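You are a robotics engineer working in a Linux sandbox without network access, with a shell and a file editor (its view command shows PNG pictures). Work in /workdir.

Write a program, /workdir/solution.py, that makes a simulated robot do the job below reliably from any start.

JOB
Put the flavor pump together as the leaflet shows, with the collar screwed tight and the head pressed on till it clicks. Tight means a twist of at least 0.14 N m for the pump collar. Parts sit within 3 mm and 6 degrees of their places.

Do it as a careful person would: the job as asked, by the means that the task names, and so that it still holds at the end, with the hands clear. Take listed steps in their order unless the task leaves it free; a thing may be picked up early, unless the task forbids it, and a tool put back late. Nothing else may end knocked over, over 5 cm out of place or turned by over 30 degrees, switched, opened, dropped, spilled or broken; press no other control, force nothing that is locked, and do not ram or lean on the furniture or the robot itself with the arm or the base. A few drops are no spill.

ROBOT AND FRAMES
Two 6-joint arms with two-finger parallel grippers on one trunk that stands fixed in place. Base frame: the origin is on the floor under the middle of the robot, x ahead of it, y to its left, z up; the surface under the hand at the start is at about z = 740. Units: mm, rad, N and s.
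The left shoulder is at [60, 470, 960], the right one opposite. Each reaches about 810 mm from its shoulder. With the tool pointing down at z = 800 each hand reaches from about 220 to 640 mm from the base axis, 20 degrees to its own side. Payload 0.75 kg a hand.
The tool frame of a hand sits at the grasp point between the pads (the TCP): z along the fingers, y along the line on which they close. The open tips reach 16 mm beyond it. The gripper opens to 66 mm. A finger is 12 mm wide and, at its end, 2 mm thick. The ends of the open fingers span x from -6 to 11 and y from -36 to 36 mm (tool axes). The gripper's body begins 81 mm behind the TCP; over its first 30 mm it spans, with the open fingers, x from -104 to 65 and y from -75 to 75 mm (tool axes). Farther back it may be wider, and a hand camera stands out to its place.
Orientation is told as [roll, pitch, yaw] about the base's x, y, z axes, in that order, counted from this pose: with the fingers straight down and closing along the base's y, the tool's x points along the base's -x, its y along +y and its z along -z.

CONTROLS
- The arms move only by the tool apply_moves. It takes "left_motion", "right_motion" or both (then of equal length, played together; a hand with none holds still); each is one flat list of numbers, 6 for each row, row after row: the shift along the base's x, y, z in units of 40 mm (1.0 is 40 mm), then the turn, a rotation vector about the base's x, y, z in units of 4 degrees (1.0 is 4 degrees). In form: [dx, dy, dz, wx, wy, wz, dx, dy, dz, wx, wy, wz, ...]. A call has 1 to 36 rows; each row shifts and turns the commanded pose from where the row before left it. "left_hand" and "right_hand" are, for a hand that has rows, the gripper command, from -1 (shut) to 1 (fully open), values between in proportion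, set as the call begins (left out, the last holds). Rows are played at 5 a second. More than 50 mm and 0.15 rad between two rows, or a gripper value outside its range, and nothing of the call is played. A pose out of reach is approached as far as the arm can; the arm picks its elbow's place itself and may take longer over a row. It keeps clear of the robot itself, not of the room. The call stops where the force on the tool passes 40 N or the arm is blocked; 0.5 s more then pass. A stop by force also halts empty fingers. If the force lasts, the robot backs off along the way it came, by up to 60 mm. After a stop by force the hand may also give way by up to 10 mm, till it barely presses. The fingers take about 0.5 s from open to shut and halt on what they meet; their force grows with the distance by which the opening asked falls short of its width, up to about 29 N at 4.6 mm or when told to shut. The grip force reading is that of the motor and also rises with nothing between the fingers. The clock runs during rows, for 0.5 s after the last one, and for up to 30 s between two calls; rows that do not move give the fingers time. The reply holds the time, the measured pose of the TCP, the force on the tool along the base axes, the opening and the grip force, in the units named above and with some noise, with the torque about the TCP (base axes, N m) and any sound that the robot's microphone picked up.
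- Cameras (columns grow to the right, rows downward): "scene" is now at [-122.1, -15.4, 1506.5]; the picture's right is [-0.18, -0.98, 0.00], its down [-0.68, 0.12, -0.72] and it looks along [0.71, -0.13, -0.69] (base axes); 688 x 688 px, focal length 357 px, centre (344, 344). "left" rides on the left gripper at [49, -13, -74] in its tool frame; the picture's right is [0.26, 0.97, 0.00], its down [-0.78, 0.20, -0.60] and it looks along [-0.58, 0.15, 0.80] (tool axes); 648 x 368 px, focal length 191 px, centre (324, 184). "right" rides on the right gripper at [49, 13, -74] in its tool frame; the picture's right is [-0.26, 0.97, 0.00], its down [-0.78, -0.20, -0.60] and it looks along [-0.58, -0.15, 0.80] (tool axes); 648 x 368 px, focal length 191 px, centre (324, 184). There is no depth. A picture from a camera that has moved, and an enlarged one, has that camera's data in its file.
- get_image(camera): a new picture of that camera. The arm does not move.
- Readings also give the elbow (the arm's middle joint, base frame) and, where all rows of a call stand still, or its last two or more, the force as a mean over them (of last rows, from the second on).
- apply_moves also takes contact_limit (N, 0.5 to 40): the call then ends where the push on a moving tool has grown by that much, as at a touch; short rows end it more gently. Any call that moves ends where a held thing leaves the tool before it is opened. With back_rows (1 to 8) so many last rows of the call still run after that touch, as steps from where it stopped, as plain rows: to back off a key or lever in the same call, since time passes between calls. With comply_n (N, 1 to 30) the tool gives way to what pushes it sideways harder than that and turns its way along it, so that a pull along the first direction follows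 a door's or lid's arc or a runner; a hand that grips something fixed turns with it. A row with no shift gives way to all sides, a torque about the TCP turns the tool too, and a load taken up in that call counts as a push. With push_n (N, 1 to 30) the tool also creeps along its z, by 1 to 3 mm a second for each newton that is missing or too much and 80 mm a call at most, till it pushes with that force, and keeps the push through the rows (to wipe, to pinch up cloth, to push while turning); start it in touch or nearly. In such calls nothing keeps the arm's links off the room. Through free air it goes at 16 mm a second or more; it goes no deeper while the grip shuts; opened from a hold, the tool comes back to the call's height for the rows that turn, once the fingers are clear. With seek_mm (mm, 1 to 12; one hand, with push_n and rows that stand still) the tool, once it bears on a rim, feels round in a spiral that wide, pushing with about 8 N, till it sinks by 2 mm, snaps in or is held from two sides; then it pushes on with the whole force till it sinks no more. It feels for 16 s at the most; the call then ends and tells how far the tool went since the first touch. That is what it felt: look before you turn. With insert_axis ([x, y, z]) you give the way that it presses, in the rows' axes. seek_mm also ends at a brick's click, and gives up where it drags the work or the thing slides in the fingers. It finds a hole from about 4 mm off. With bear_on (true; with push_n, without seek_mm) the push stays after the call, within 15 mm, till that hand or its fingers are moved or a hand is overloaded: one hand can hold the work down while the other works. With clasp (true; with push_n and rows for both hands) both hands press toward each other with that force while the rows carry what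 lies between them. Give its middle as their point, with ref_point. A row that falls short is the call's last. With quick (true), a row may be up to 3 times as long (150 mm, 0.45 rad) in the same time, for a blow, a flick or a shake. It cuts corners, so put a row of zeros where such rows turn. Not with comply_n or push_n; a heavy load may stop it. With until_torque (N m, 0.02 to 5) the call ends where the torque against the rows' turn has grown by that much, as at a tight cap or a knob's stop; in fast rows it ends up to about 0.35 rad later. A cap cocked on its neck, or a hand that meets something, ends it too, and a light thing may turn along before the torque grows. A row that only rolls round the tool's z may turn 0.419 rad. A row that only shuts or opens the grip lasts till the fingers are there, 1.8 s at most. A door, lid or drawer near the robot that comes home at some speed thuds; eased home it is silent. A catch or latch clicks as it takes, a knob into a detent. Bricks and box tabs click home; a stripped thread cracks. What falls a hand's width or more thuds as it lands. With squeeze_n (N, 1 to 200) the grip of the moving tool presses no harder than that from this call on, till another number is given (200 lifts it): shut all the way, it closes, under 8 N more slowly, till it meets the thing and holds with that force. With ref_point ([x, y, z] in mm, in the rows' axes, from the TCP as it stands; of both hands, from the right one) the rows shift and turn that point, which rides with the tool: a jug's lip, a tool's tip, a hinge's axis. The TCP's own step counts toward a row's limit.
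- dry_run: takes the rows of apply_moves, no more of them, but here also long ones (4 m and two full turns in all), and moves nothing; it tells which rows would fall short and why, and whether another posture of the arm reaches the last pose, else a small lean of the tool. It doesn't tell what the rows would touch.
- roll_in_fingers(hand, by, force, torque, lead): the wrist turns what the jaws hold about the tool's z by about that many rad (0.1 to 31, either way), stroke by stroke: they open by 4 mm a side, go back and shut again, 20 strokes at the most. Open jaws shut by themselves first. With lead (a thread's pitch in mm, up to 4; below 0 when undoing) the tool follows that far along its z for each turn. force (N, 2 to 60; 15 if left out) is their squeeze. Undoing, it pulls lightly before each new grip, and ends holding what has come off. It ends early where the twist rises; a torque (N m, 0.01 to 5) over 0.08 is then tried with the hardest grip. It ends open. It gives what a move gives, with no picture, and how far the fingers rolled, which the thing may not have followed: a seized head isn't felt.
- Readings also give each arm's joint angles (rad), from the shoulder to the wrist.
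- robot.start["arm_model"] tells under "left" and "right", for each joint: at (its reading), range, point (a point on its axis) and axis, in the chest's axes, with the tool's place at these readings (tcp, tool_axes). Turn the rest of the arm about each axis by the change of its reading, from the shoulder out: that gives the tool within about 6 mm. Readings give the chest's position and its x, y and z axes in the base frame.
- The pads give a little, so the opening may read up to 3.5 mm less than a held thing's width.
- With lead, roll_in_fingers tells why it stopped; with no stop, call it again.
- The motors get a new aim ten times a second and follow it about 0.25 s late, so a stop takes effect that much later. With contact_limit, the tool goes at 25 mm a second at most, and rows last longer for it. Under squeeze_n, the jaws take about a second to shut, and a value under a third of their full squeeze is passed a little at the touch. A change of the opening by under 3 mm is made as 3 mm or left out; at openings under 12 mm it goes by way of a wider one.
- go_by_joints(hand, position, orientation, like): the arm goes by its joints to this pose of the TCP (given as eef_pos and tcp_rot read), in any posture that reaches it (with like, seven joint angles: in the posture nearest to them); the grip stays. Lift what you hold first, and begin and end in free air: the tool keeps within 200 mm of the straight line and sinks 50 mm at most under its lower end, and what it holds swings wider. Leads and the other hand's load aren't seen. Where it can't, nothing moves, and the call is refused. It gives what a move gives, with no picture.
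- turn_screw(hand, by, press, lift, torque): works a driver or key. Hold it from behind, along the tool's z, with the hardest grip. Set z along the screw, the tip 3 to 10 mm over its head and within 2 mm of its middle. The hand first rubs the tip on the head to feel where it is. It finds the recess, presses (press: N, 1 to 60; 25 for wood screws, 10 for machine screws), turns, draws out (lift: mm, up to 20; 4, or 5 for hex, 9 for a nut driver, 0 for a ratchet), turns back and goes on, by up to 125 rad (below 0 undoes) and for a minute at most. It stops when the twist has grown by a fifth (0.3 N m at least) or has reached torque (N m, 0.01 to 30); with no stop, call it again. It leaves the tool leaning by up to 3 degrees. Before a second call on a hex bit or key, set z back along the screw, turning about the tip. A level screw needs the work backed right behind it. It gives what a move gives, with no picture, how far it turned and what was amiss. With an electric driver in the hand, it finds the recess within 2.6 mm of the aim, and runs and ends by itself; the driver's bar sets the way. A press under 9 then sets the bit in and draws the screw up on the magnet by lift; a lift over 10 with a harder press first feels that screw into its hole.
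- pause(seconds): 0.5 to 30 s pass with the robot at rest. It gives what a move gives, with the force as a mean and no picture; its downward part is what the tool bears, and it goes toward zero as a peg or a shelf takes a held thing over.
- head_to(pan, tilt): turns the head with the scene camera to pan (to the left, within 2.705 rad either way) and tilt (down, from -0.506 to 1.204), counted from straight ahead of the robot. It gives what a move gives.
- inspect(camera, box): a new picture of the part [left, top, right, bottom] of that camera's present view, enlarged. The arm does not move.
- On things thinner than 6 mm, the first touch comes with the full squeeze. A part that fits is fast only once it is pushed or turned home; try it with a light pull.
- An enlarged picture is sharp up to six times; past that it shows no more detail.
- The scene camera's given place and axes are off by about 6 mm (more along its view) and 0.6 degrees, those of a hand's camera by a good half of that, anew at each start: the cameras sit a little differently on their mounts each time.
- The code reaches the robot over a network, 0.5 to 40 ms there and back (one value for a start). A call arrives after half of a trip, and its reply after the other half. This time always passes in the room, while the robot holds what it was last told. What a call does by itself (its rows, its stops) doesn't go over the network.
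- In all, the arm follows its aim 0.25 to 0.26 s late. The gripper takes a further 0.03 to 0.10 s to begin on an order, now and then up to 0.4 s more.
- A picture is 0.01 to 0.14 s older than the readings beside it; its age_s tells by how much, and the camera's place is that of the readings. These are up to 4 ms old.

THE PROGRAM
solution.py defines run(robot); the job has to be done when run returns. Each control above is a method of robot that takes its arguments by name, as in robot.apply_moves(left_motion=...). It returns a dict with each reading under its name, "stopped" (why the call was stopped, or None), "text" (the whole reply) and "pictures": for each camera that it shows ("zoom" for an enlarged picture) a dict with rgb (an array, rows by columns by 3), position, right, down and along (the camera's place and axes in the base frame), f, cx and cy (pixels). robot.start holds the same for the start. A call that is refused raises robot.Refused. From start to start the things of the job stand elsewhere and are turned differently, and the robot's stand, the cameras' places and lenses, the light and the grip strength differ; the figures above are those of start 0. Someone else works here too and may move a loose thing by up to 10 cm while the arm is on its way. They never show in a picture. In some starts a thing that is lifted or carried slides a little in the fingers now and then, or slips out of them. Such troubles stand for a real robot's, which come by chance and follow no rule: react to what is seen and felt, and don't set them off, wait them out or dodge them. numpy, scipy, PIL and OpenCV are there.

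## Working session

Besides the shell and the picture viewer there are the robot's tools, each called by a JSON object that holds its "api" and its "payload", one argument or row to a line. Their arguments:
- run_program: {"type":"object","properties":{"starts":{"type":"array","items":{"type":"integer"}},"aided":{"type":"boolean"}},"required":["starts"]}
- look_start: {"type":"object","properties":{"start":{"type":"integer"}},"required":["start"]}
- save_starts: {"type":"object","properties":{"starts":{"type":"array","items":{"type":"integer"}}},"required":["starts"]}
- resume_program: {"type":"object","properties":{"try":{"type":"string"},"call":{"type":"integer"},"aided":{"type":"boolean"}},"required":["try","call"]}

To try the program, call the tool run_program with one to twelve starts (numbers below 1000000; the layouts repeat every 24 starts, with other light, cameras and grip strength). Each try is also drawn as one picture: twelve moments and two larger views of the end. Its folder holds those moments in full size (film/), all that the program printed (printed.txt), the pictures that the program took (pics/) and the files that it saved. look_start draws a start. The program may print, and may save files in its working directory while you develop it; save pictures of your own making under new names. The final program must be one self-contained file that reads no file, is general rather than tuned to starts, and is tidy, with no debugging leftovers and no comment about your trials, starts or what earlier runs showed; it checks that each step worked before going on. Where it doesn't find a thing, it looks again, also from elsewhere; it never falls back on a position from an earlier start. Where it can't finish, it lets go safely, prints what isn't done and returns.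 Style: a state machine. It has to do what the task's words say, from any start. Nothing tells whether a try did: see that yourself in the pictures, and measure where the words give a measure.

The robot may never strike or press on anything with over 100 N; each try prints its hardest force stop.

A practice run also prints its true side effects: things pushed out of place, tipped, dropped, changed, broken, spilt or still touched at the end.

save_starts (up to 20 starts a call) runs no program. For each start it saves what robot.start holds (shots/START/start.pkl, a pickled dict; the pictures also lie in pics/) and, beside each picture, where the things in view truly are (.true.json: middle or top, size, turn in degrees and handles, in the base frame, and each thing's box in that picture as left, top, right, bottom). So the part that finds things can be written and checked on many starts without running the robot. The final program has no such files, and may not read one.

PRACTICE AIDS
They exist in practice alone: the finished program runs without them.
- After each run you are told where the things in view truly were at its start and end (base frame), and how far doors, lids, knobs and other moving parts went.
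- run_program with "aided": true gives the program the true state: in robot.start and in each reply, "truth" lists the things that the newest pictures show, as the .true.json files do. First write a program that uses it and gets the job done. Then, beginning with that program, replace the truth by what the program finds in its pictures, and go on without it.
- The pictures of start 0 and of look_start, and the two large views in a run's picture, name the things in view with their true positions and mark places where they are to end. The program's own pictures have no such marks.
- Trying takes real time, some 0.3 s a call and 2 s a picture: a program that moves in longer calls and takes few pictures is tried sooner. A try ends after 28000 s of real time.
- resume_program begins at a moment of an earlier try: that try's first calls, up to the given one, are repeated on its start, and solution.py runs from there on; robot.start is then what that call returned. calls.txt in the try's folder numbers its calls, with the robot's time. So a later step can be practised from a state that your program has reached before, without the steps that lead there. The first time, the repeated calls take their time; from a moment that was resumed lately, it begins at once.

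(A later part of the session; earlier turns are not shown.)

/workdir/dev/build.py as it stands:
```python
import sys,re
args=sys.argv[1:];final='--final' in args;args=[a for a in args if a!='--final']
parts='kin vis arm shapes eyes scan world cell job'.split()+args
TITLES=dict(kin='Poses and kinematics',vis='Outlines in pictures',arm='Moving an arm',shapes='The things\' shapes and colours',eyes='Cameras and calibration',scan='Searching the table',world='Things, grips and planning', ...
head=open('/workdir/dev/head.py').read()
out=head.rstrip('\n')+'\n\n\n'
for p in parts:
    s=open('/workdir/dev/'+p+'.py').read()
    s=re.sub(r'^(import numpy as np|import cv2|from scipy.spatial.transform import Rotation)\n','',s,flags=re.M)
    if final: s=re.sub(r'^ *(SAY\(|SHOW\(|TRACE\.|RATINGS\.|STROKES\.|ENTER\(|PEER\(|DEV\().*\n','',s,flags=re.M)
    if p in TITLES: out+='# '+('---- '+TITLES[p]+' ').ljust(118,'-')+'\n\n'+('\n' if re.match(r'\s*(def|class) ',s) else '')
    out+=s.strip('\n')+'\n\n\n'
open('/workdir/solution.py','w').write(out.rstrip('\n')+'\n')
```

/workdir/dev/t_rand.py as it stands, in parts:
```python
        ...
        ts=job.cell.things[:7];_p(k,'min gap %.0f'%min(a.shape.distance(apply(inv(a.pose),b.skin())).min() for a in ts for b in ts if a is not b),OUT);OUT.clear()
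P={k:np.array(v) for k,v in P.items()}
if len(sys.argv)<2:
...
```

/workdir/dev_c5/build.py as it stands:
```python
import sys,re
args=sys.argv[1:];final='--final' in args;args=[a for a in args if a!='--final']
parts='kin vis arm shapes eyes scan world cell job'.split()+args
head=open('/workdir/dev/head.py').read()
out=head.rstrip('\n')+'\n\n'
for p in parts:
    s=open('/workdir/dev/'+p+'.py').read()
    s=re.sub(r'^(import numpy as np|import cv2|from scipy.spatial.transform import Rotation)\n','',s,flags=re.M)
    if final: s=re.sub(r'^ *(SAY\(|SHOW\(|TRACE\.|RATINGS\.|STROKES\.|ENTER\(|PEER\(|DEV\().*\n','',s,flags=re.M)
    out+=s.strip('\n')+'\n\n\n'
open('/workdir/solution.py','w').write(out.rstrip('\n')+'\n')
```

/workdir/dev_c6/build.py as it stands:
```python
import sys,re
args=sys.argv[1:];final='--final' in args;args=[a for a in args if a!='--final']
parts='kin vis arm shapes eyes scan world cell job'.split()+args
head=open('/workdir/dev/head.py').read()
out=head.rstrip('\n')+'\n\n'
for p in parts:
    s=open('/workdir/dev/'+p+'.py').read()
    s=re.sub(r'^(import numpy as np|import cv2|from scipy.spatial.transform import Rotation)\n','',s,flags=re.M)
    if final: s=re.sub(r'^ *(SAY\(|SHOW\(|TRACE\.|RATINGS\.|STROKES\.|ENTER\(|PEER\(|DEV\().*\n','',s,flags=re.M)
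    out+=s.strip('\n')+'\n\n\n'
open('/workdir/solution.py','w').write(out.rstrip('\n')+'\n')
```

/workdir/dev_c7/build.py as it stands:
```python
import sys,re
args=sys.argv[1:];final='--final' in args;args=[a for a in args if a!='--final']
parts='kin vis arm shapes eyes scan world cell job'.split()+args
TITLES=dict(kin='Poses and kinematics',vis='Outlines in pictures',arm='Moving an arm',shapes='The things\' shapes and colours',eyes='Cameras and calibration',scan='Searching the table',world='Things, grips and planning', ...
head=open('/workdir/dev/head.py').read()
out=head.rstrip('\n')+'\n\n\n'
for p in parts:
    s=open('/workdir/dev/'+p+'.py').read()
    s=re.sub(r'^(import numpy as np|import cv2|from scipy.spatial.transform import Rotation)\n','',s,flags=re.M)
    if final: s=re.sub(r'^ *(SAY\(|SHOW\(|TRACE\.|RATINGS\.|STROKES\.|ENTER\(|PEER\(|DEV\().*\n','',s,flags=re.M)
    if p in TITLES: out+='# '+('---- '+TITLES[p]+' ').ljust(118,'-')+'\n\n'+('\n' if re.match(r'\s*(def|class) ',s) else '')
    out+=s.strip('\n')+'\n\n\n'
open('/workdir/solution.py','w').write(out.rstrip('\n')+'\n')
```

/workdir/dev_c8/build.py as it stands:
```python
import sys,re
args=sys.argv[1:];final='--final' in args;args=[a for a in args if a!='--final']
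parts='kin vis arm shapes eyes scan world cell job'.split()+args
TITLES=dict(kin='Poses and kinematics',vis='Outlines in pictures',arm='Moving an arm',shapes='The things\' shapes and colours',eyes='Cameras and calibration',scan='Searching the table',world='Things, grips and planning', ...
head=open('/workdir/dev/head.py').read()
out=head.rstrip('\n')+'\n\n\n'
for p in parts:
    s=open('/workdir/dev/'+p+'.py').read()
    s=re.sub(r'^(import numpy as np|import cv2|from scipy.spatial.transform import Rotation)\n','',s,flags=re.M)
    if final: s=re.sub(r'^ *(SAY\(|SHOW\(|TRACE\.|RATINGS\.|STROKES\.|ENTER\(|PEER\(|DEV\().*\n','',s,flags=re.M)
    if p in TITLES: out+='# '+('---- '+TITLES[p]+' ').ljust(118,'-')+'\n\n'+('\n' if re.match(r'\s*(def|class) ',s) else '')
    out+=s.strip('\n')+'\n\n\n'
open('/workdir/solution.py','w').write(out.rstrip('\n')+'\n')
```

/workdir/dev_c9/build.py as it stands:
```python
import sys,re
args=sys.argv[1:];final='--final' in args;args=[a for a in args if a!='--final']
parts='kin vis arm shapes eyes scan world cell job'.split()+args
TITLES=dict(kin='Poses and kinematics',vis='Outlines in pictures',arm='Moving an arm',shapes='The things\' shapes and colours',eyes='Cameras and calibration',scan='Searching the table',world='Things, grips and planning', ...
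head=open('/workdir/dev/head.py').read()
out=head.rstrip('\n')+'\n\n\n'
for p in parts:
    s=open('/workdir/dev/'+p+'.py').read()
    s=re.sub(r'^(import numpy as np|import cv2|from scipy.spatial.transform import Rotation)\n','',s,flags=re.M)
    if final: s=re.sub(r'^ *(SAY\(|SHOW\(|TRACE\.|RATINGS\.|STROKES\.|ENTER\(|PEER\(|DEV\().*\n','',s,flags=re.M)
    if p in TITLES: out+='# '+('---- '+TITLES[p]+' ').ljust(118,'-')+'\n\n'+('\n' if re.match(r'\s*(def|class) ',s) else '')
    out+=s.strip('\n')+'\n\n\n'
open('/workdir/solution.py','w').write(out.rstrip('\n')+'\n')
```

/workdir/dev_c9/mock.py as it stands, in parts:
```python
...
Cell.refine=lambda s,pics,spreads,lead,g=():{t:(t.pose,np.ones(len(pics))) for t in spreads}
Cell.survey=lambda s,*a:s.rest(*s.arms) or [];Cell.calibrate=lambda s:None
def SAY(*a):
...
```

```bash
cd /workdir/dev; sed -i "s/^P={k:np.array(v) for k,v in P.items()}/P['drying block'][10]=[640,-260,-118];P={k:np.array(v) for k,v in P.items()}/" t_rand.py; (OMP_NUM_THREADS=1 timeout 560 python3 t_rand.py 0 60 > /tmp/r1.txt 2>&1 &  OMP_NUM_THREADS=1 timeout 560 python3 t_rand.py 60 120 > /tmp/r2.txt 2>&1; wait); cat /tmp/r1.txt /tmp/r2.txt | wc -l; cat /tmp/r1.txt /tmp/r2.txt | grep -c ' ok '; cat /tmp/r1.txt /tmp/r2.txt | grep 'FAIL\|<\|no' | cut -c1-420
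```

```text
120
0
0 FAIL <CALIBRATE jar: Setback: 'R' object has no attribute 'inspect'> | <CALIBRATE jar: Setback: 'R' object has no attribute 'inspect'> | <GIVE_UP jar: Not done: jar into the square pocket; barrel into the jar; b> q2 1.26 q4 1.18 :: sta 552,-68,-69 blo 614,-284,-85 col 487,69,-127 hea 474,-302,-8 rin 343,-152,-81 jar 630,137,-46 cup 490,186,-99
1 FAIL <CALIBRATE jar: Setback: 'R' object has no attribute 'inspect'> | <CALIBRATE jar: Setback: 'R' object has no attribute 'inspect'> | <GIVE_UP jar: Not done: jar into the square pocket; barrel into the jar; b> q2 1.26 q4 1.18 :: sta 544,-53,-81 blo 653,-239,-89 col 491,254,-86 hea 416,-245,-1 rin 504,-243,-129 jar 652,101,-84 cup 443,150,-107
2 FAIL <CALIBRATE jar: Setback: 'R' object has no attribute 'inspect'> | <CALIBRATE jar: Setback: 'R' object has no attribute 'inspect'> | <GIVE_UP jar: Not done: jar into the square pocket; barrel into the jar; b> q2 1.26 q4 1.18 :: sta 554,-34,-84 blo 611,-279,-103 col 473,107,-86 hea 487,-351,0 rin 449,-186,-63 jar 573,93,-76 cup 368,62,-66
3 FAIL <CALIBRATE jar: Setback: 'R' object has no attribute 'inspect'> | <CALIBRATE jar: Setback: 'R' object has no attribute 'inspect'> | <GIVE_UP jar: Not done: jar into the square pocket; barrel into the jar; b> q2 1.26 q4 1.18 :: sta 570,-57,-92 blo 595,-287,-95 col 525,200,-81 hea 485,-338,-21 rin 456,-180,-90 jar 623,131,-54 cup 462,134,-108
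4 FAIL <CALIBRATE jar: Setback: 'R' object has no attribute 'inspect'> | <CALIBRATE jar: Setback: 'R' object has no attribute 'inspect'> | <GIVE_UP jar: Not done: jar into the square pocket; barrel into the jar; b> q2 1.26 q4 1.18 :: sta 517,-50,-61 blo 605,-280,-75 col 553,223,-106 hea 451,-267,-19 rin 376,-127,-91 jar 611,115,-47 cup 478,179,-65
5 FAIL <CALIBRATE jar: Setback: 'R' object has no attribute 'inspect'> | <CALIBRATE jar: Setback: 'R' object has no attribute 'inspect'> | <GIVE_UP jar: Not done: jar into the square pocket; barrel into the jar; b> q2 1.26 q4 1.18 :: sta 487,-7,-100 blo 609,-302,-68 col 670,212,-65 hea 464,-263,2 rin 397,-187,-58 jar 660,106,-79 cup 453,180,-59
6 FAIL <CALIBRATE jar: Setback: 'R' object has no attribute 'inspect'> | <CALIBRATE jar: Setback: 'R' object has no attribute 'inspect'> | <GIVE_UP jar: Not done: jar into the square pocket; barrel into the jar; b> q2 1.26 q4 1.18 :: sta 518,-59,-75 blo 603,-275,-66 col 454,70,-87 hea 376,-230,12 rin 359,-122,-65 jar 563,81,-56 cup 488,175,-98
7 FAIL <CALIBRATE jar: Setback: 'R' object has no attribute 'inspect'> | <CALIBRATE jar: Setback: 'R' object has no attribute 'inspect'> | <GIVE_UP jar: Not done: jar into the square pocket; barrel into the jar; b> q2 1.26 q4 1.18 :: sta 555,-57,-85 blo 586,-258,-101 col 475,104,-90 hea 450,-284,8 rin 417,-209,-108 jar 603,122,-85 cup 394,17,-66
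8 FAIL <CALIBRATE jar: Setback: 'R' object has no attribute 'inspect'> | <CALIBRATE jar: Setback: 'R' object has no attribute 'inspect'> | <GIVE_UP jar: Not done: jar into the square pocket; barrel into the jar; b> q2 1.26 q4 1.18 :: sta 498,-53,-65 blo 590,-305,-114 col 462,80,-117 hea 442,-303,-5 rin 408,-171,-104 jar 633,101,-80 cup 545,120,-110
9 FAIL <CALIBRATE jar: Setback: 'R' object has no attribute 'inspect'> | <CALIBRATE jar: Setback: 'R' object has no attribute 'inspect'> | <GIVE_UP jar: Not done: jar into the square pocket; barrel into the jar; b> q2 1.26 q4 1.18 :: sta 495,-20,-123 blo 587,-310,-96 col 552,211,-69 hea 350,-253,-5 rin 512,-180,-80 jar 608,130,-102 cup 467,192,-84
10 FAIL <CALIBRATE jar: Setback: 'R' object has no attribute 'inspect'> | <CALIBRATE jar: Setback: 'R' object has no attribute 'inspect'> | <GIVE_UP jar: Not done: jar into the square pocket; barrel into the jar; b> q2 1.26 q4 1.18 :: sta 497,-31,-67 blo 633,-259,-78 col 671,214,-101 hea 461,-290,-39 rin 528,-164,-130 jar 630,137,-93 cup 481,140,-95
11 FAIL <CALIBRATE jar: Setback: 'R' object has no attribute 'inspect'> | <CALIBRATE jar: Setback: 'R' object has no attribute 'inspect'> | <GIVE_UP jar: Not done: jar into the square pocket; barrel into the jar; b> q2 1.26 q4 1.18 :: sta 499,-41,-117 blo 626,-279,-58 col 537,253,-112 hea 356,-290,-10 rin 487,-174,-90 jar 668,104,-89 cup 534,126,-106
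12 FAIL <CALIBRATE jar: Setback: 'R' object has no attribute 'inspect'> | <CALIBRATE jar: Setback: 'R' object has no attribute 'inspect'> | <GIVE_UP jar: Not done: jar into the square pocket; barrel into the jar; b> q2 1.26 q4 1.18 :: sta 535,-32,-102 blo 589,-258,-61 col 473,252,-113 hea 394,-262,16 rin 479,-223,-61 jar 654,96,-65 cup 388,57,-81
13 FAIL <CALIBRATE jar: Setback: 'R' object has no attribute 'inspect'> | <CALIBRATE jar: Setback: 'R' object has no attribute 'inspect'> | <GIVE_UP jar: Not done: jar into the square pocket; barrel into the jar; b> q2 1.26 q4 1.18 :: sta 525,-16,-124 blo 600,-279,-77 col 501,246,-121 hea 474,-277,16 rin 393,-89,-112 jar 627,102,-77 cup 364,76,-61
14 FAIL <CALIBRATE jar: Setback: 'R' object has no attribute 'inspect'> | <CALIBRATE jar: Setback: 'R' object has no attribute 'inspect'> | <GIVE_UP jar: Not done: jar into the square pocket; barrel into the jar; b> q2 1.26 q4 1.18 :: sta 504,-70,-103 blo 581,-274,-109 col 489,221,-86 hea 364,-231,20 rin 508,-234,-115 jar 573,114,-48 cup 482,104,-59
15 FAIL <CALIBRATE jar: Setback: 'R' object has no attribute 'inspect'> | <CALIBRATE jar: Setback: 'R' object has no attribute 'inspect'> | <GIVE_UP jar: Not done: jar into the square pocket; barrel into the jar; b> q2 1.26 q4 1.18 :: sta 497,-30,-115 blo 590,-291,-90 col 558,212,-89 hea 351,-290,19 rin 577,-140,-107 jar 576,96,-82 cup 491,193,-94
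16 FAIL <CALIBRATE jar: Setback: 'R' object has no attribute 'inspect'> | <CALIBRATE jar: Setback: 'R' object has no attribute 'inspect'> | <GIVE_UP jar: Not done: jar into the square pocket; barrel into the jar; b> q2 1.26 q4 1.18 :: sta 550,-26,-90 blo 595,-277,-101 col 495,243,-111 hea 450,-278,-3 rin 395,-113,-69 jar 556,93,-99 cup 439,159,-62
17 FAIL <CALIBRATE jar: Setback: 'R' object has no attribute 'inspect'> | <CALIBRATE jar: Setback: 'R' object has no attribute 'inspect'> | <GIVE_UP jar: Not done: jar into the square pocket; barrel into the jar; b> q2 1.26 q4 1.18 :: sta 552,-2,-90 blo 561,-282,-68 col 547,226,-114 hea 369,-302,-24 rin 436,-160,-126 jar 549,119,-88 cup 384,85,-89
18 FAIL <CALIBRATE jar: Setback: 'R' object has no attribute 'inspect'> | <CALIBRATE jar: Setback: 'R' object has no attribute 'inspect'> | <GIVE_UP jar: Not done: jar into the square pocket; barrel into the jar; b> q2 1.26 q4 1.18 :: sta 556,-27,-64 blo 605,-289,-57 col 565,198,-83 hea 373,-252,-28 rin 471,-174,-108 jar 658,133,-89 cup 368,49,-92
19 FAIL <CALIBRATE jar: Setback: 'R' object has no attribute 'inspect'> | <CALIBRATE jar: Setback: 'R' object has no attribute 'inspect'> | <GIVE_UP jar: Not done: jar into the square pocket; barrel into the jar; b> q2 1.26 q4 1.18 :: sta 504,-74,-78 blo 572,-287,-107 col 543,231,-104 hea 480,-273,4 rin 371,-114,-93 jar 562,71,-46 cup 372,96,-122
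20 FAIL <CALIBRATE jar: Setback: 'R' object has no attribute 'inspect'> | <CALIBRATE jar: Setback: 'R' object has no attribute 'inspect'> | <GIVE_UP jar: Not done: jar into the square pocket; barrel into the jar; b> q2 1.26 q4 1.18 :: sta 494,-10,-77 blo 558,-258,-86 col 490,249,-101 hea 437,-317,-25 rin 371,-114,-114 jar 624,98,-91 cup 435,155,-64
21 FAIL <CALIBRATE jar: Setback: 'R' object has no attribute 'inspect'> | <CALIBRATE jar: Setback: 'R' object has no attribute 'inspect'> | <GIVE_UP jar: Not done: jar into the square pocket; barrel into the jar; b> q2 1.26 q4 1.18 :: sta 527,-57,-103 blo 608,-288,-85 col 505,225,-82 hea 426,-352,4 rin 453,-160,-79 jar 601,140,-53 cup 391,61,-90
22 FAIL <CALIBRATE jar: Setback: 'R' object has no attribute 'inspect'> | <CALIBRATE jar: Setback: 'R' object has no attribute 'inspect'> | <GIVE_UP jar: Not done: jar into the square pocket; barrel into the jar; b> q2 1.26 q4 1.18 :: sta 478,-23,-75 blo 585,-270,-77 col 487,285,-83 hea 496,-357,0 rin 493,-176,-95 jar 596,105,-69 cup 481,178,-112
23 FAIL <CALIBRATE jar: Setback: 'R' object has no attribute 'inspect'> | <CALIBRATE jar: Setback: 'R' object has no attribute 'inspect'> | <GIVE_UP jar: Not done: jar into the square pocket; barrel into the jar; b> q2 1.26 q4 1.18 :: sta 543,-15,-80 blo 588,-282,-73 col 499,229,-100 hea 420,-304,0 rin 357,-153,-91 jar 658,142,-55 cup 450,154,-62
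24 FAIL <CALIBRATE jar: Setback: 'R' object has no attribute 'inspect'> | <CALIBRATE jar: Setback: 'R' object has no attribute 'inspect'> | <GIVE_UP jar: Not done: jar into the square pocket; barrel into the jar; b> q2 1.26 q4 1.18 :: sta 517,-59,-87 blo 598,-286,-72 col 551,233,-127 hea 437,-326,-22 rin 332,-125,-77 jar 555,82,-61 cup 443,141,-85
25 FAIL <CALIBRATE jar: Setback: 'R' object has no attribute 'inspect'> | <CALIBRATE jar: Setback: 'R' object has no attribute 'inspect'> | <GIVE_UP jar: Not done: jar into the square pocket; barrel into the jar; b> q2 1.26 q4 1.18 :: sta 474,-45,-127 blo 590,-249,-113 col 482,141,-78 hea 349,-220,7 rin 459,-185,-80 jar 640,116,-68 cup 384,65,-77
26 FAIL <CALIBRATE jar: Setback: 'R' object has no attribute 'inspect'> | <CALIBRATE jar: Setback: 'R' object has no attribute 'inspect'> | <GIVE_UP jar: Not done: jar into the square pocket; barrel into the jar; b> q2 1.26 q4 1.18 :: sta 493,-16,-75 blo 584,-313,-106 col 556,223,-79 hea 408,-293,0 rin 534,-213,-63 jar 630,112,-58 cup 457,112,-69
27 FAIL <CALIBRATE jar: Setback: 'R' object has no attribute 'inspect'> | <CALIBRATE jar: Setback: 'R' object has no attribute 'inspect'> | <GIVE_UP jar: Not done: jar into the square pocket; barrel into the jar; b> q2 1.26 q4 1.18 :: sta 528,-15,-60 blo 585,-290,-102 col 538,238,-71 hea 455,-294,-26 rin 455,-156,-131 jar 662,122,-96 cup 465,121,-101
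28 FAIL <CALIBRATE jar: Setback: 'R' object has no attribute 'inspect'> | <CALIBRATE jar: Setback: 'R' object has no attribute 'inspect'> | <GIVE_UP jar: Not done: jar into the square pocket; barrel into the jar; b> q2 1.26 q4 1.18 :: sta 501,-20,-71 blo 584,-262,-62 col 538,191,-76 hea 411,-311,-12 rin 469,-171,-97 jar 656,51,-51 cup 425,145,-122
29 FAIL <CALIBRATE jar: Setback: 'R' object has no attribute 'inspect'> | <CALIBRATE jar: Setback: 'R' object has no attribute 'inspect'> | <GIVE_UP jar: Not done: jar into the square pocket; barrel into the jar; b> q2 1.26 q4 1.18 :: sta 498,-53,-118 blo 576,-283,-120 col 549,184,-74 hea 370,-235,-16 rin 421,-170,-95 jar 611,132,-68 cup 446,144,-87
30 FAIL <CALIBRATE jar: Setback: 'R' object has no attribute 'inspect'> | <CALIBRATE jar: Setback: 'R' object has no attribute 'inspect'> | <GIVE_UP jar: Not done: jar into the square pocket; barrel into the jar; b> q2 1.26 q4 1.18 :: sta 525,-17,-104 blo 578,-305,-92 col 537,253,-92 hea 471,-266,-2 rin 361,-111,-88 jar 562,116,-80 cup 486,93,-108
31 FAIL <CALIBRATE jar: Setback: 'R' object has no attribute 'inspect'> | <CALIBRATE jar: Setback: 'R' object has no attribute 'inspect'> | <GIVE_UP jar: Not done: jar into the square pocket; barrel into the jar; b> q2 1.26 q4 1.18 :: sta 476,-25,-79 blo 613,-314,-56 col 550,264,-116 hea 348,-285,-24 rin 417,-172,-83 jar 625,128,-70 cup 484,197,-80
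32 FAIL <CALIBRATE jar: Setback: 'R' object has no attribute 'inspect'> | <CALIBRATE jar: Setback: 'R' object has no attribute 'inspect'> | <GIVE_UP jar: Not done: jar into the square pocket; barrel into the jar; b> q2 1.26 q4 1.18 :: sta 515,-18,-70 blo 595,-244,-56 col 503,238,-119 hea 420,-295,-27 rin 344,-122,-122 jar 622,110,-70 cup 470,99,-97
33 FAIL <CALIBRATE jar: Setback: 'R' object has no attribute 'inspect'> | <CALIBRATE jar: Setback: 'R' object has no attribute 'inspect'> | <GIVE_UP jar: Not done: jar into the square pocket; barrel into the jar; b> q2 1.26 q4 1.18 :: sta 571,-81,-74 blo 558,-290,-66 col 491,251,-120 hea 422,-296,-24 rin 449,-176,-99 jar 640,72,-84 cup 470,162,-102
34 FAIL <CALIBRATE jar: Setback: 'R' object has no attribute 'inspect'> | <CALIBRATE jar: Setback: 'R' object has no attribute 'inspect'> | <GIVE_UP jar: Not done: jar into the square pocket; barrel into the jar; b> q2 1.26 q4 1.18 :: sta 567,-49,-99 blo 558,-269,-120 col 478,110,-108 hea 414,-320,-9 rin 476,-170,-120 jar 624,108,-86 cup 407,77,-80
35 FAIL <CALIBRATE jar: Setback: 'R' object has no attribute 'inspect'> | <CALIBRATE jar: Setback: 'R' object has no attribute 'inspect'> | <GIVE_UP jar: Not done: jar into the square pocket; barrel into the jar; b> q2 1.26 q4 1.18 :: sta 498,-26,-121 blo 573,-305,-67 col 560,228,-106 hea 376,-280,-6 rin 445,-172,-101 jar 635,138,-47 cup 373,61,-115
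36 FAIL <CALIBRATE jar: Setback: 'R' object has no attribute 'inspect'> | <CALIBRATE jar: Setback: 'R' object has no attribute 'inspect'> | <GIVE_UP jar: Not done: jar into the square pocket; barrel into the jar; b> q2 1.26 q4 1.18 :: sta 490,-76,-74 blo 593,-280,-103 col 506,257,-129 hea 344,-308,-6 rin 364,-125,-97 jar 637,109,-102 cup 387,72,-65
37 FAIL <CALIBRATE jar: Setback: 'R' object has no attribute 'inspect'> | <CALIBRATE jar: Setback: 'R' object has no attribute 'inspect'> | <GIVE_UP jar: Not done: jar into the square pocket; barrel into the jar; b> q2 1.26 q4 1.18 :: sta 552,-61,-103 blo 628,-263,-74 col 527,254,-65 hea 341,-224,14 rin 497,-247,-65 jar 655,113,-72 cup 396,80,-85
38 FAIL <CALIBRATE jar: Setback: 'R' object has no attribute 'inspect'> | <CALIBRATE jar: Setback: 'R' object has no attribute 'inspect'> | <GIVE_UP jar: Not done: jar into the square pocket; barrel into the jar; b> q2 1.26 q4 1.18 :: sta 552,-68,-88 blo 611,-280,-86 col 532,216,-115 hea 352,-297,-31 rin 444,-191,-116 jar 647,113,-76 cup 461,193,-101
39 FAIL <CALIBRATE jar: Setback: 'R' object has no attribute 'inspect'> | <CALIBRATE jar: Setback: 'R' object has no attribute 'inspect'> | <GIVE_UP jar: Not done: jar into the square pocket; barrel into the jar; b> q2 1.26 q4 1.18 :: sta 499,-70,-86 blo 601,-310,-58 col 519,273,-115 hea 478,-357,19 rin 446,-164,-113 jar 665,123,-58 cup 454,150,-101
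40 FAIL <CALIBRATE jar: Setback: 'R' object has no attribute 'inspect'> | <CALIBRATE jar: Setback: 'R' object has no attribute 'inspect'> | <GIVE_UP jar: Not done: jar into the square pocket; barrel into the jar; b> q2 1.26 q4 1.18 :: sta 504,-13,-78 blo 658,-261,-81 col 485,218,-127 hea 338,-247,6 rin 351,-122,-92 jar 670,105,-82 cup 450,132,-91
41 FAIL <CALIBRATE jar: Setback: 'R' object has no attribute 'inspect'> | <CALIBRATE jar: Setback: 'R' object has no attribute 'inspect'> | <GIVE_UP jar: Not done: jar into the square pocket; barrel into the jar; b> q2 1.26 q4 1.18 :: sta 479,-40,-121 blo 654,-288,-75 col 644,203,-125 hea 474,-350,-13 rin 468,-147,-74 jar 596,115,-62 cup 490,188,-90
42 FAIL <CALIBRATE jar: Setback: 'R' object has no attribute 'inspect'> | <CALIBRATE jar: Setback: 'R' object has no attribute 'inspect'> | <GIVE_UP jar: Not done: jar into the square pocket; barrel into the jar; b> q2 1.26 q4 1.18 :: sta 497,-30,-121 blo 660,-248,-113 col 655,226,-76 hea 426,-311,-39 rin 559,-200,-57 jar 686,123,-76 cup 344,50,-61
< truncated lines 46-80 >
...t done: jar into the square pocket; barrel into the jar; b> q2 1.26 q4 1.18 :: sta 583,-32,-122 blo 626,-265,-55 col 505,246,-99 hea 347,-200,3 rin 566,-142,-128 jar 628,124,-93 cup 452,133,-78
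78 FAIL <CALIBRATE jar: Setback: 'R' object has no attribute 'inspect'> | <CALIBRATE jar: Setback: 'R' object has no attribute 'inspect'> | <GIVE_UP jar: Not done: jar into the square pocket; barrel into the jar; b> q2 1.26 q4 1.18 :: sta 536,-74,-71 blo 573,-290,-86 col 671,197,-73 hea 418,-280,-17 rin 390,-114,-74 jar 647,110,-52 cup 423,166,-77
79 FAIL <CALIBRATE jar: Setback: 'R' object has no attribute 'inspect'> | <CALIBRATE jar: Setback: 'R' object has no attribute 'inspect'> | <GIVE_UP jar: Not done: jar into the square pocket; barrel into the jar; b> q2 1.26 q4 1.18 :: sta 481,-27,-121 blo 617,-295,-115 col 547,248,-127 hea 391,-322,10 rin 366,-120,-82 jar 656,96,-47 cup 429,146,-65
80 FAIL <CALIBRATE jar: Setback: 'R' object has no attribute 'inspect'> | <CALIBRATE jar: Setback: 'R' object has no attribute 'inspect'> | <GIVE_UP jar: Not done: jar into the square pocket; barrel into the jar; b> q2 1.26 q4 1.18 :: sta 478,-32,-62 blo 580,-310,-107 col 535,255,-97 hea 382,-278,-8 rin 476,-169,-94 jar 557,98,-51 cup 391,34,-69
81 FAIL <CALIBRATE jar: Setback: 'R' object has no attribute 'inspect'> | <CALIBRATE jar: Setback: 'R' object has no attribute 'inspect'> | <GIVE_UP jar: Not done: jar into the square pocket; barrel into the jar; b> q2 1.26 q4 1.18 :: sta 567,-55,-124 blo 581,-309,-120 col 539,258,-110 hea 435,-352,-37 rin 478,-191,-132 jar 608,122,-97 cup 462,160,-123
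82 FAIL <CALIBRATE jar: Setback: 'R' object has no attribute 'inspect'> | <CALIBRATE jar: Setback: 'R' object has no attribute 'inspect'> | <GIVE_UP jar: Not done: jar into the square pocket; barrel into the jar; b> q2 1.26 q4 1.18 :: sta 492,-58,-98 blo 595,-312,-58 col 474,84,-124 hea 464,-353,-35 rin 488,-220,-113 jar 643,136,-62 cup 441,147,-72
83 FAIL <CALIBRATE jar: Setback: 'R' object has no attribute 'inspect'> | <CALIBRATE jar: Setback: 'R' object has no attribute 'inspect'> | <GIVE_UP jar: Not done: jar into the square pocket; barrel into the jar; b> q2 1.26 q4 1.18 :: sta 477,-59,-60 blo 574,-285,-112 col 550,224,-129 hea 348,-228,19 rin 529,-148,-117 jar 575,80,-97 cup 388,48,-60
84 FAIL <CALIBRATE jar: Setback: 'R' object has no attribute 'inspect'> | <CALIBRATE jar: Setback: 'R' object has no attribute 'inspect'> | <GIVE_UP jar: Not done: jar into the square pocket; barrel into the jar; b> q2 1.26 q4 1.18 :: sta 539,-67,-73 blo 581,-290,-75 col 561,228,-77 hea 372,-238,11 rin 380,-73,-117 jar 592,101,-101 cup 515,129,-75
85 FAIL <CALIBRATE jar: Setback: 'R' object has no attribute 'inspect'> | <CALIBRATE jar: Setback: 'R' object has no attribute 'inspect'> | <GIVE_UP jar: Not done: jar into the square pocket; barrel into the jar; b> q2 1.26 q4 1.18 :: sta 578,-56,-93 blo 589,-289,-107 col 486,76,-89 hea 492,-366,5 rin 508,-227,-60 jar 634,136,-81 cup 506,161,-99
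86 FAIL <CALIBRATE jar: Setback: 'R' object has no attribute 'inspect'> | <CALIBRATE jar: Setback: 'R' object has no attribute 'inspect'> | <GIVE_UP jar: Not done: jar into the square pocket; barrel into the jar; b> q2 1.26 q4 1.18 :: sta 483,-48,-101 blo 608,-268,-94 col 523,206,-105 hea 372,-262,4 rin 498,-184,-109 jar 630,134,-53 cup 371,90,-105
87 FAIL <CALIBRATE jar: Setback: 'R' object has no attribute 'inspect'> | <CALIBRATE jar: Setback: 'R' object has no attribute 'inspect'> | <GIVE_UP jar: Not done: jar into the square pocket; barrel into the jar; b> q2 1.26 q4 1.18 :: sta 512,-34,-99 blo 580,-276,-61 col 558,182,-77 hea 367,-317,2 rin 357,-96,-78 jar 659,110,-70 cup 503,117,-112
88 FAIL <CALIBRATE jar: Setback: 'R' object has no attribute 'inspect'> | <CALIBRATE jar: Setback: 'R' object has no attribute 'inspect'> | <GIVE_UP jar: Not done: jar into the square pocket; barrel into the jar; b> q2 1.26 q4 1.18 :: sta 504,-24,-80 blo 587,-285,-108 col 537,260,-116 hea 398,-302,-8 rin 393,-197,-133 jar 639,103,-86 cup 389,63,-59
89 FAIL <CALIBRATE jar: Setback: 'R' object has no attribute 'inspect'> | <CALIBRATE jar: Setback: 'R' object has no attribute 'inspect'> | <GIVE_UP jar: Not done: jar into the square pocket; barrel into the jar; b> q2 1.26 q4 1.18 :: sta 494,-71,-89 blo 613,-276,-102 col 494,270,-113 hea 500,-368,-22 rin 365,-95,-105 jar 632,107,-97 cup 481,185,-98
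90 FAIL <CALIBRATE jar: Setback: 'R' object has no attribute 'inspect'> | <CALIBRATE jar: Setback: 'R' object has no attribute 'inspect'> | <GIVE_UP jar: Not done: jar into the square pocket; barrel into the jar; b> q2 1.26 q4 1.18 :: sta 540,-62,-83 blo 575,-305,-114 col 494,111,-81 hea 472,-376,17 rin 565,-159,-60 jar 641,105,-78 cup 482,196,-90
91 FAIL <CALIBRATE jar: Setback: 'R' object has no attribute 'inspect'> | <CALIBRATE jar: Setback: 'R' object has no attribute 'inspect'> | <GIVE_UP jar: Not done: jar into the square pocket; barrel into the jar; b> q2 1.26 q4 1.18 :: sta 530,-72,-108 blo 556,-283,-119 col 526,272,-74 hea 392,-283,8 rin 492,-206,-123 jar 648,113,-91 cup 547,118,-111
92 FAIL <CALIBRATE jar: Setback: 'R' object has no attribute 'inspect'> | <CALIBRATE jar: Setback: 'R' object has no attribute 'inspect'> | <GIVE_UP jar: Not done: jar into the square pocket; barrel into the jar; b> q2 1.26 q4 1.18 :: sta 483,-68,-125 blo 611,-309,-79 col 521,165,-102 hea 381,-284,-42 rin 361,-93,-72 jar 565,82,-52 cup 451,178,-86
93 FAIL <CALIBRATE jar: Setback: 'R' object has no attribute 'inspect'> | <CALIBRATE jar: Setback: 'R' object has no attribute 'inspect'> | <GIVE_UP jar: Not done: jar into the square pocket; barrel into the jar; b> q2 1.26 q4 1.18 :: sta 499,-55,-80 blo 556,-279,-70 col 564,274,-84 hea 398,-273,-31 rin 376,-95,-112 jar 641,138,-85 cup 440,128,-73
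94 FAIL <CALIBRATE jar: Setback: 'R' object has no attribute 'inspect'> | <CALIBRATE jar: Setback: 'R' object has no attribute 'inspect'> | <GIVE_UP jar: Not done: jar into the square pocket; barrel into the jar; b> q2 1.26 q4 1.18 :: sta 545,-86,-66 blo 549,-307,-113 col 568,197,-119 hea 432,-287,-27 rin 493,-217,-89 jar 564,108,-55 cup 460,161,-114
95 FAIL <CALIBRATE jar: Setback: 'R' object has no attribute 'inspect'> | <CALIBRATE jar: Setback: 'R' object has no attribute 'inspect'> | <GIVE_UP jar: Not done: jar into the square pocket; barrel into the jar; b> q2 1.26 q4 1.18 :: sta 520,-74,-98 blo 587,-309,-68 col 497,265,-80 hea 449,-262,-26 rin 470,-184,-127 jar 660,78,-83 cup 454,122,-105
96 FAIL <CALIBRATE jar: Setback: 'R' object has no attribute 'inspect'> | <CALIBRATE jar: Setback: 'R' object has no attribute 'inspect'> | <GIVE_UP jar: Not done: jar into the square pocket; barrel into the jar; b> q2 1.26 q4 1.18 :: sta 573,-45,-89 blo 648,-277,-61 col 487,77,-99 hea 384,-217,-33 rin 404,-84,-131 jar 582,85,-55 cup 465,147,-121
97 FAIL <CALIBRATE jar: Setback: 'R' object has no attribute 'inspect'> | <CALIBRATE jar: Setback: 'R' object has no attribute 'inspect'> | <GIVE_UP jar: Not done: jar into the square pocket; barrel into the jar; b> q2 1.26 q4 1.18 :: sta 519,-77,-64 blo 587,-260,-105 col 481,102,-84 hea 359,-228,-14 rin 473,-216,-127 jar 624,116,-96 cup 393,52,-99
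98 FAIL <CALIBRATE jar: Setback: 'R' object has no attribute 'inspect'> | <CALIBRATE jar: Setback: 'R' object has no attribute 'inspect'> | <GIVE_UP jar: Not done: jar into the square pocket; barrel into the jar; b> q2 1.26 q4 1.18 :: sta 551,-53,-107 blo 571,-276,-78 col 525,233,-85 hea 372,-307,9 rin 460,-183,-90 jar 620,101,-74 cup 348,21,-95
99 FAIL <CALIBRATE jar: Setback: 'R' object has no attribute 'inspect'> | <CALIBRATE jar: Setback: 'R' object has no attribute 'inspect'> | <GIVE_UP jar: Not done: jar into the square pocket; barrel into the jar; b> q2 1.26 q4 1.18 :: sta 505,-36,-107 blo 582,-282,-99 col 535,251,-79 hea 342,-249,2 rin 381,-94,-101 jar 642,140,-58 cup 464,164,-120
100 FAIL <CALIBRATE jar: Setback: 'R' object has no attribute 'inspect'> | <CALIBRATE jar: Setback: 'R' object has no attribute 'inspect'> | <GIVE_UP jar: Not done: jar into the square pocket; barrel into the jar; b> q2 1.26 q4 1.18 :: sta 481,-55,-57 blo 608,-244,-75 col 524,226,-92 hea 486,-351,-11 rin 346,-110,-102 jar 633,81,-63 cup 376,17,-119
101 FAIL <CALIBRATE jar: Setback: 'R' object has no attribute 'inspect'> | <CALIBRATE jar: Setback: 'R' object has no attribute 'inspect'> | <GIVE_UP jar: Not done: jar into the square pocket; barrel into the jar; b> q2 1.26 q4 1.18 :: sta 522,-49,-94 blo 621,-261,-91 col 456,90,-123 hea 416,-291,-7 rin 351,-111,-72 jar 627,142,-51 cup 442,162,-120
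102 FAIL <CALIBRATE jar: Setback: 'R' object has no attribute 'inspect'> | <CALIBRATE jar: Setback: 'R' object has no attribute 'inspect'> | <GIVE_UP jar: Not done: jar into the square pocket; barrel into the jar; b> q2 1.26 q4 1.18 :: sta 470,-90,-106 blo 588,-274,-119 col 564,206,-72 hea 425,-347,-15 rin 497,-250,-67 jar 650,129,-63 cup 469,141,-106
103 FAIL <CALIBRATE jar: Setback: 'R' object has no attribute 'inspect'> | <CALIBRATE jar: Setback: 'R' object has no attribute 'inspect'> | <GIVE_UP jar: Not done: jar into the square pocket; barrel into the jar; b> q2 1.26 q4 1.18 :: sta 489,-47,-110 blo 602,-312,-87 col 568,184,-119 hea 406,-255,-34 rin 463,-182,-55 jar 653,101,-94 cup 445,153,-114
104 FAIL <CALIBRATE jar: Setback: 'R' object has no attribute 'inspect'> | <CALIBRATE jar: Setback: 'R' object has no attribute 'inspect'> | <GIVE_UP jar: Not done: jar into the square pocket; barrel into the jar; b> q2 1.26 q4 1.18 :: sta 489,-63,-123 blo 620,-289,-69 col 548,176,-69 hea 426,-287,-21 rin 479,-167,-115 jar 497,72,-61 cup 364,50,-113
105 FAIL <CALIBRATE jar: Setback: 'R' object has no attribute 'inspect'> | <CALIBRATE jar: Setback: 'R' object has no attribute 'inspect'> | <GIVE_UP jar: Not done: jar into the square pocket; barrel into the jar; b> q2 1.26 q4 1.18 :: sta 551,-61,-99 blo 583,-272,-80 col 564,205,-112 hea 357,-221,-11 rin 475,-169,-70 jar 637,116,-61 cup 484,112,-80
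106 FAIL <CALIBRATE jar: Setback: 'R' object has no attribute 'inspect'> | <CALIBRATE jar: Setback: 'R' object has no attribute 'inspect'> | <GIVE_UP jar: Not done: jar into the square pocket; barrel into the jar; b> q2 1.26 q4 1.18 :: sta 508,-70,-64 blo 596,-243,-85 col 547,227,-73 hea 360,-254,-19 rin 345,-125,-65 jar 652,131,-70 cup 535,130,-73
107 FAIL <CALIBRATE jar: Setback: 'R' object has no attribute 'inspect'> | <CALIBRATE jar: Setback: 'R' object has no attribute 'inspect'> | <GIVE_UP jar: Not done: jar into the square pocket; barrel into the jar; b> q2 1.26 q4 1.18 :: sta 499,-45,-92 blo 554,-272,-110 col 496,253,-123 hea 433,-309,-23 rin 476,-172,-92 jar 568,118,-52 cup 466,192,-95
108 FAIL <CALIBRATE jar: Setback: 'R' object has no attribute 'inspect'> | <CALIBRATE jar: Setback: 'R' object has no attribute 'inspect'> | <GIVE_UP jar: Not done: jar into the square pocket; barrel into the jar; b> q2 1.26 q4 1.18 :: sta 493,-56,-97 blo 574,-304,-66 col 545,216,-98 hea 452,-305,-24 rin 473,-227,-85 jar 640,138,-93 cup 362,43,-110
109 FAIL <CALIBRATE jar: Setback: 'R' object has no attribute 'inspect'> | <CALIBRATE jar: Setback: 'R' object has no attribute 'inspect'> | <GIVE_UP jar: Not done: jar into the square pocket; barrel into the jar; b> q2 1.26 q4 1.18 :: sta 511,-21,-84 blo 575,-310,-85 col 682,208,-116 hea 475,-274,-35 rin 380,-103,-82 jar 591,96,-87 cup 368,55,-112
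110 FAIL <CALIBRATE jar: Setback: 'R' object has no attribute 'inspect'> | <CALIBRATE jar: Setback: 'R' object has no attribute 'inspect'> | <GIVE_UP jar: Not done: jar into the square pocket; barrel into the jar; b> q2 1.26 q4 1.18 :: sta 569,-57,-79 blo 561,-311,-77 col 520,199,-116 hea 353,-311,-10 rin 330,-111,-67 jar 570,97,-86 cup 439,167,-67
111 FAIL <CALIBRATE jar: Setback: 'R' object has no attribute 'inspect'> | <CALIBRATE jar: Setback: 'R' object has no attribute 'inspect'> | <GIVE_UP jar: Not done: jar into the square pocket; barrel into the jar; b> q2 1.26 q4 1.18 :: sta 487,-61,-72 blo 586,-257,-105 col 534,246,-102 hea 477,-333,-4 rin 328,-116,-65 jar 639,84,-88 cup 463,186,-113
112 FAIL <CALIBRATE jar: Setback: 'R' object has no attribute 'inspect'> | <CALIBRATE jar: Setback: 'R' object has no attribute 'inspect'> | <GIVE_UP jar: Not done: jar into the square pocket; barrel into the jar; b> q2 1.26 q4 1.18 :: sta 540,-15,-71 blo 644,-242,-66 col 523,247,-108 hea 443,-297,20 rin 455,-176,-89 jar 622,114,-91 cup 453,146,-105
113 FAIL <CALIBRATE jar: Setback: 'R' object has no attribute 'inspect'> | <CALIBRATE jar: Setback: 'R' object has no attribute 'inspect'> | <GIVE_UP jar: Not done: jar into the square pocket; barrel into the jar; b> q2 1.26 q4 1.18 :: sta 582,-54,-56 blo 610,-274,-112 col 652,191,-78 hea 355,-281,-12 rin 437,-146,-78 jar 574,98,-70 cup 465,196,-115
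114 FAIL <CALIBRATE jar: Setback: 'R' object has no attribute 'inspect'> | <CALIBRATE jar: Setback: 'R' object has no attribute 'inspect'> | <GIVE_UP jar: Not done: jar into the square pocket; barrel into the jar; b> q2 1.26 q4 1.18 :: sta 525,-58,-102 blo 554,-287,-117 col 523,242,-74 hea 379,-204,-23 rin 453,-163,-76 jar 630,98,-67 cup 467,119,-111
115 FAIL <CALIBRATE jar: Setback: 'R' object has no attribute 'inspect'> | <CALIBRATE jar: Setback: 'R' object has no attribute 'inspect'> | <GIVE_UP jar: Not done: jar into the square pocket; barrel into the jar; b> q2 1.26 q4 1.18 :: sta 520,-17,-127 blo 556,-263,-107 col 487,221,-121 hea 425,-292,11 rin 353,-144,-63 jar 565,125,-102 cup 437,172,-90
116 FAIL <CALIBRATE jar: Setback: 'R' object has no attribute 'inspect'> | <CALIBRATE jar: Setback: 'R' object has no attribute 'inspect'> | <GIVE_UP jar: Not done: jar into the square pocket; barrel into the jar; b> q2 1.26 q4 1.18 :: sta 546,-23,-91 blo 608,-279,-101 col 538,228,-68 hea 344,-317,-2 rin 451,-145,-118 jar 657,105,-83 cup 450,113,-79
117 FAIL <CALIBRATE jar: Setback: 'R' object has no attribute 'inspect'> | <CALIBRATE jar: Setback: 'R' object has no attribute 'inspect'> | <GIVE_UP jar: Not done: jar into the square pocket; barrel into the jar; b> q2 1.26 q4 1.18 :: sta 484,-41,-91 blo 625,-286,-109 col 523,257,-72 hea 382,-292,-22 rin 348,-88,-78 jar 591,61,-100 cup 373,82,-123
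118 FAIL <CALIBRATE jar: Setback: 'R' object has no attribute 'inspect'> | <CALIBRATE jar: Setback: 'R' object has no attribute 'inspect'> | <GIVE_UP jar: Not done: jar into the square pocket; barrel into the jar; b> q2 1.26 q4 1.18 :: sta 480,-46,-63 blo 616,-251,-78 col 668,219,-76 hea 408,-279,4 rin 359,-124,-62 jar 646,71,-82 cup 527,133,-81
119 FAIL <CALIBRATE jar: Setback: 'R' object has no attribute 'inspect'> | <CALIBRATE jar: Setback: 'R' object has no attribute 'inspect'> | <GIVE_UP jar: Not done: jar into the square pocket; barrel into the jar; b> q2 1.26 q4 1.18 :: sta 507,-57,-63 blo 599,-274,-99 col 546,239,-97 hea 440,-318,-36 rin 346,-147,-127 jar 633,130,-82 cup 509,108,-95
```

```bash
cd /workdir/dev; sed -i 's/Cell.calibrate=lambda s:None/Cell.calibrate=Cell.level=lambda s:None/' mock.py; python3 mock.py 0 | cut -c1-250; (OMP_NUM_THREADS=1 timeout 540 python3 t_rand.py 0 60 > /tmp/r1.txt 2>&1 &  OMP_NUM_THREADS=1 timeout 540 python3 t_rand.py 60 120 > /tmp/r2.txt 2>&1; wait); cat /tmp/r1.txt /tmp/r2.txt | wc -l; cat /tmp/r1.txt /tmp/r2.txt | grep -c ' ok '; cat /tmp/r1.txt /tmp/r2.txt | grep 'FAIL\|<\|no' | cut -c1-420 | head -6
```

```text
0 jar L6/50 | bar R8/55 | bal R7/25 | spr R6/50 | plu R6/50 | col L10/50 | sw L10/50/40 | rin L9/45 | cup L2/30 | hea R8/50 q2 0.70 INSERT collar q4 0.31 SCREW collar 9s
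66
66
```

```bash
cd /workdir/dev; python3 build.py xdev; python3 -m py_compile ../solution.py
```

```text
(no output)
```

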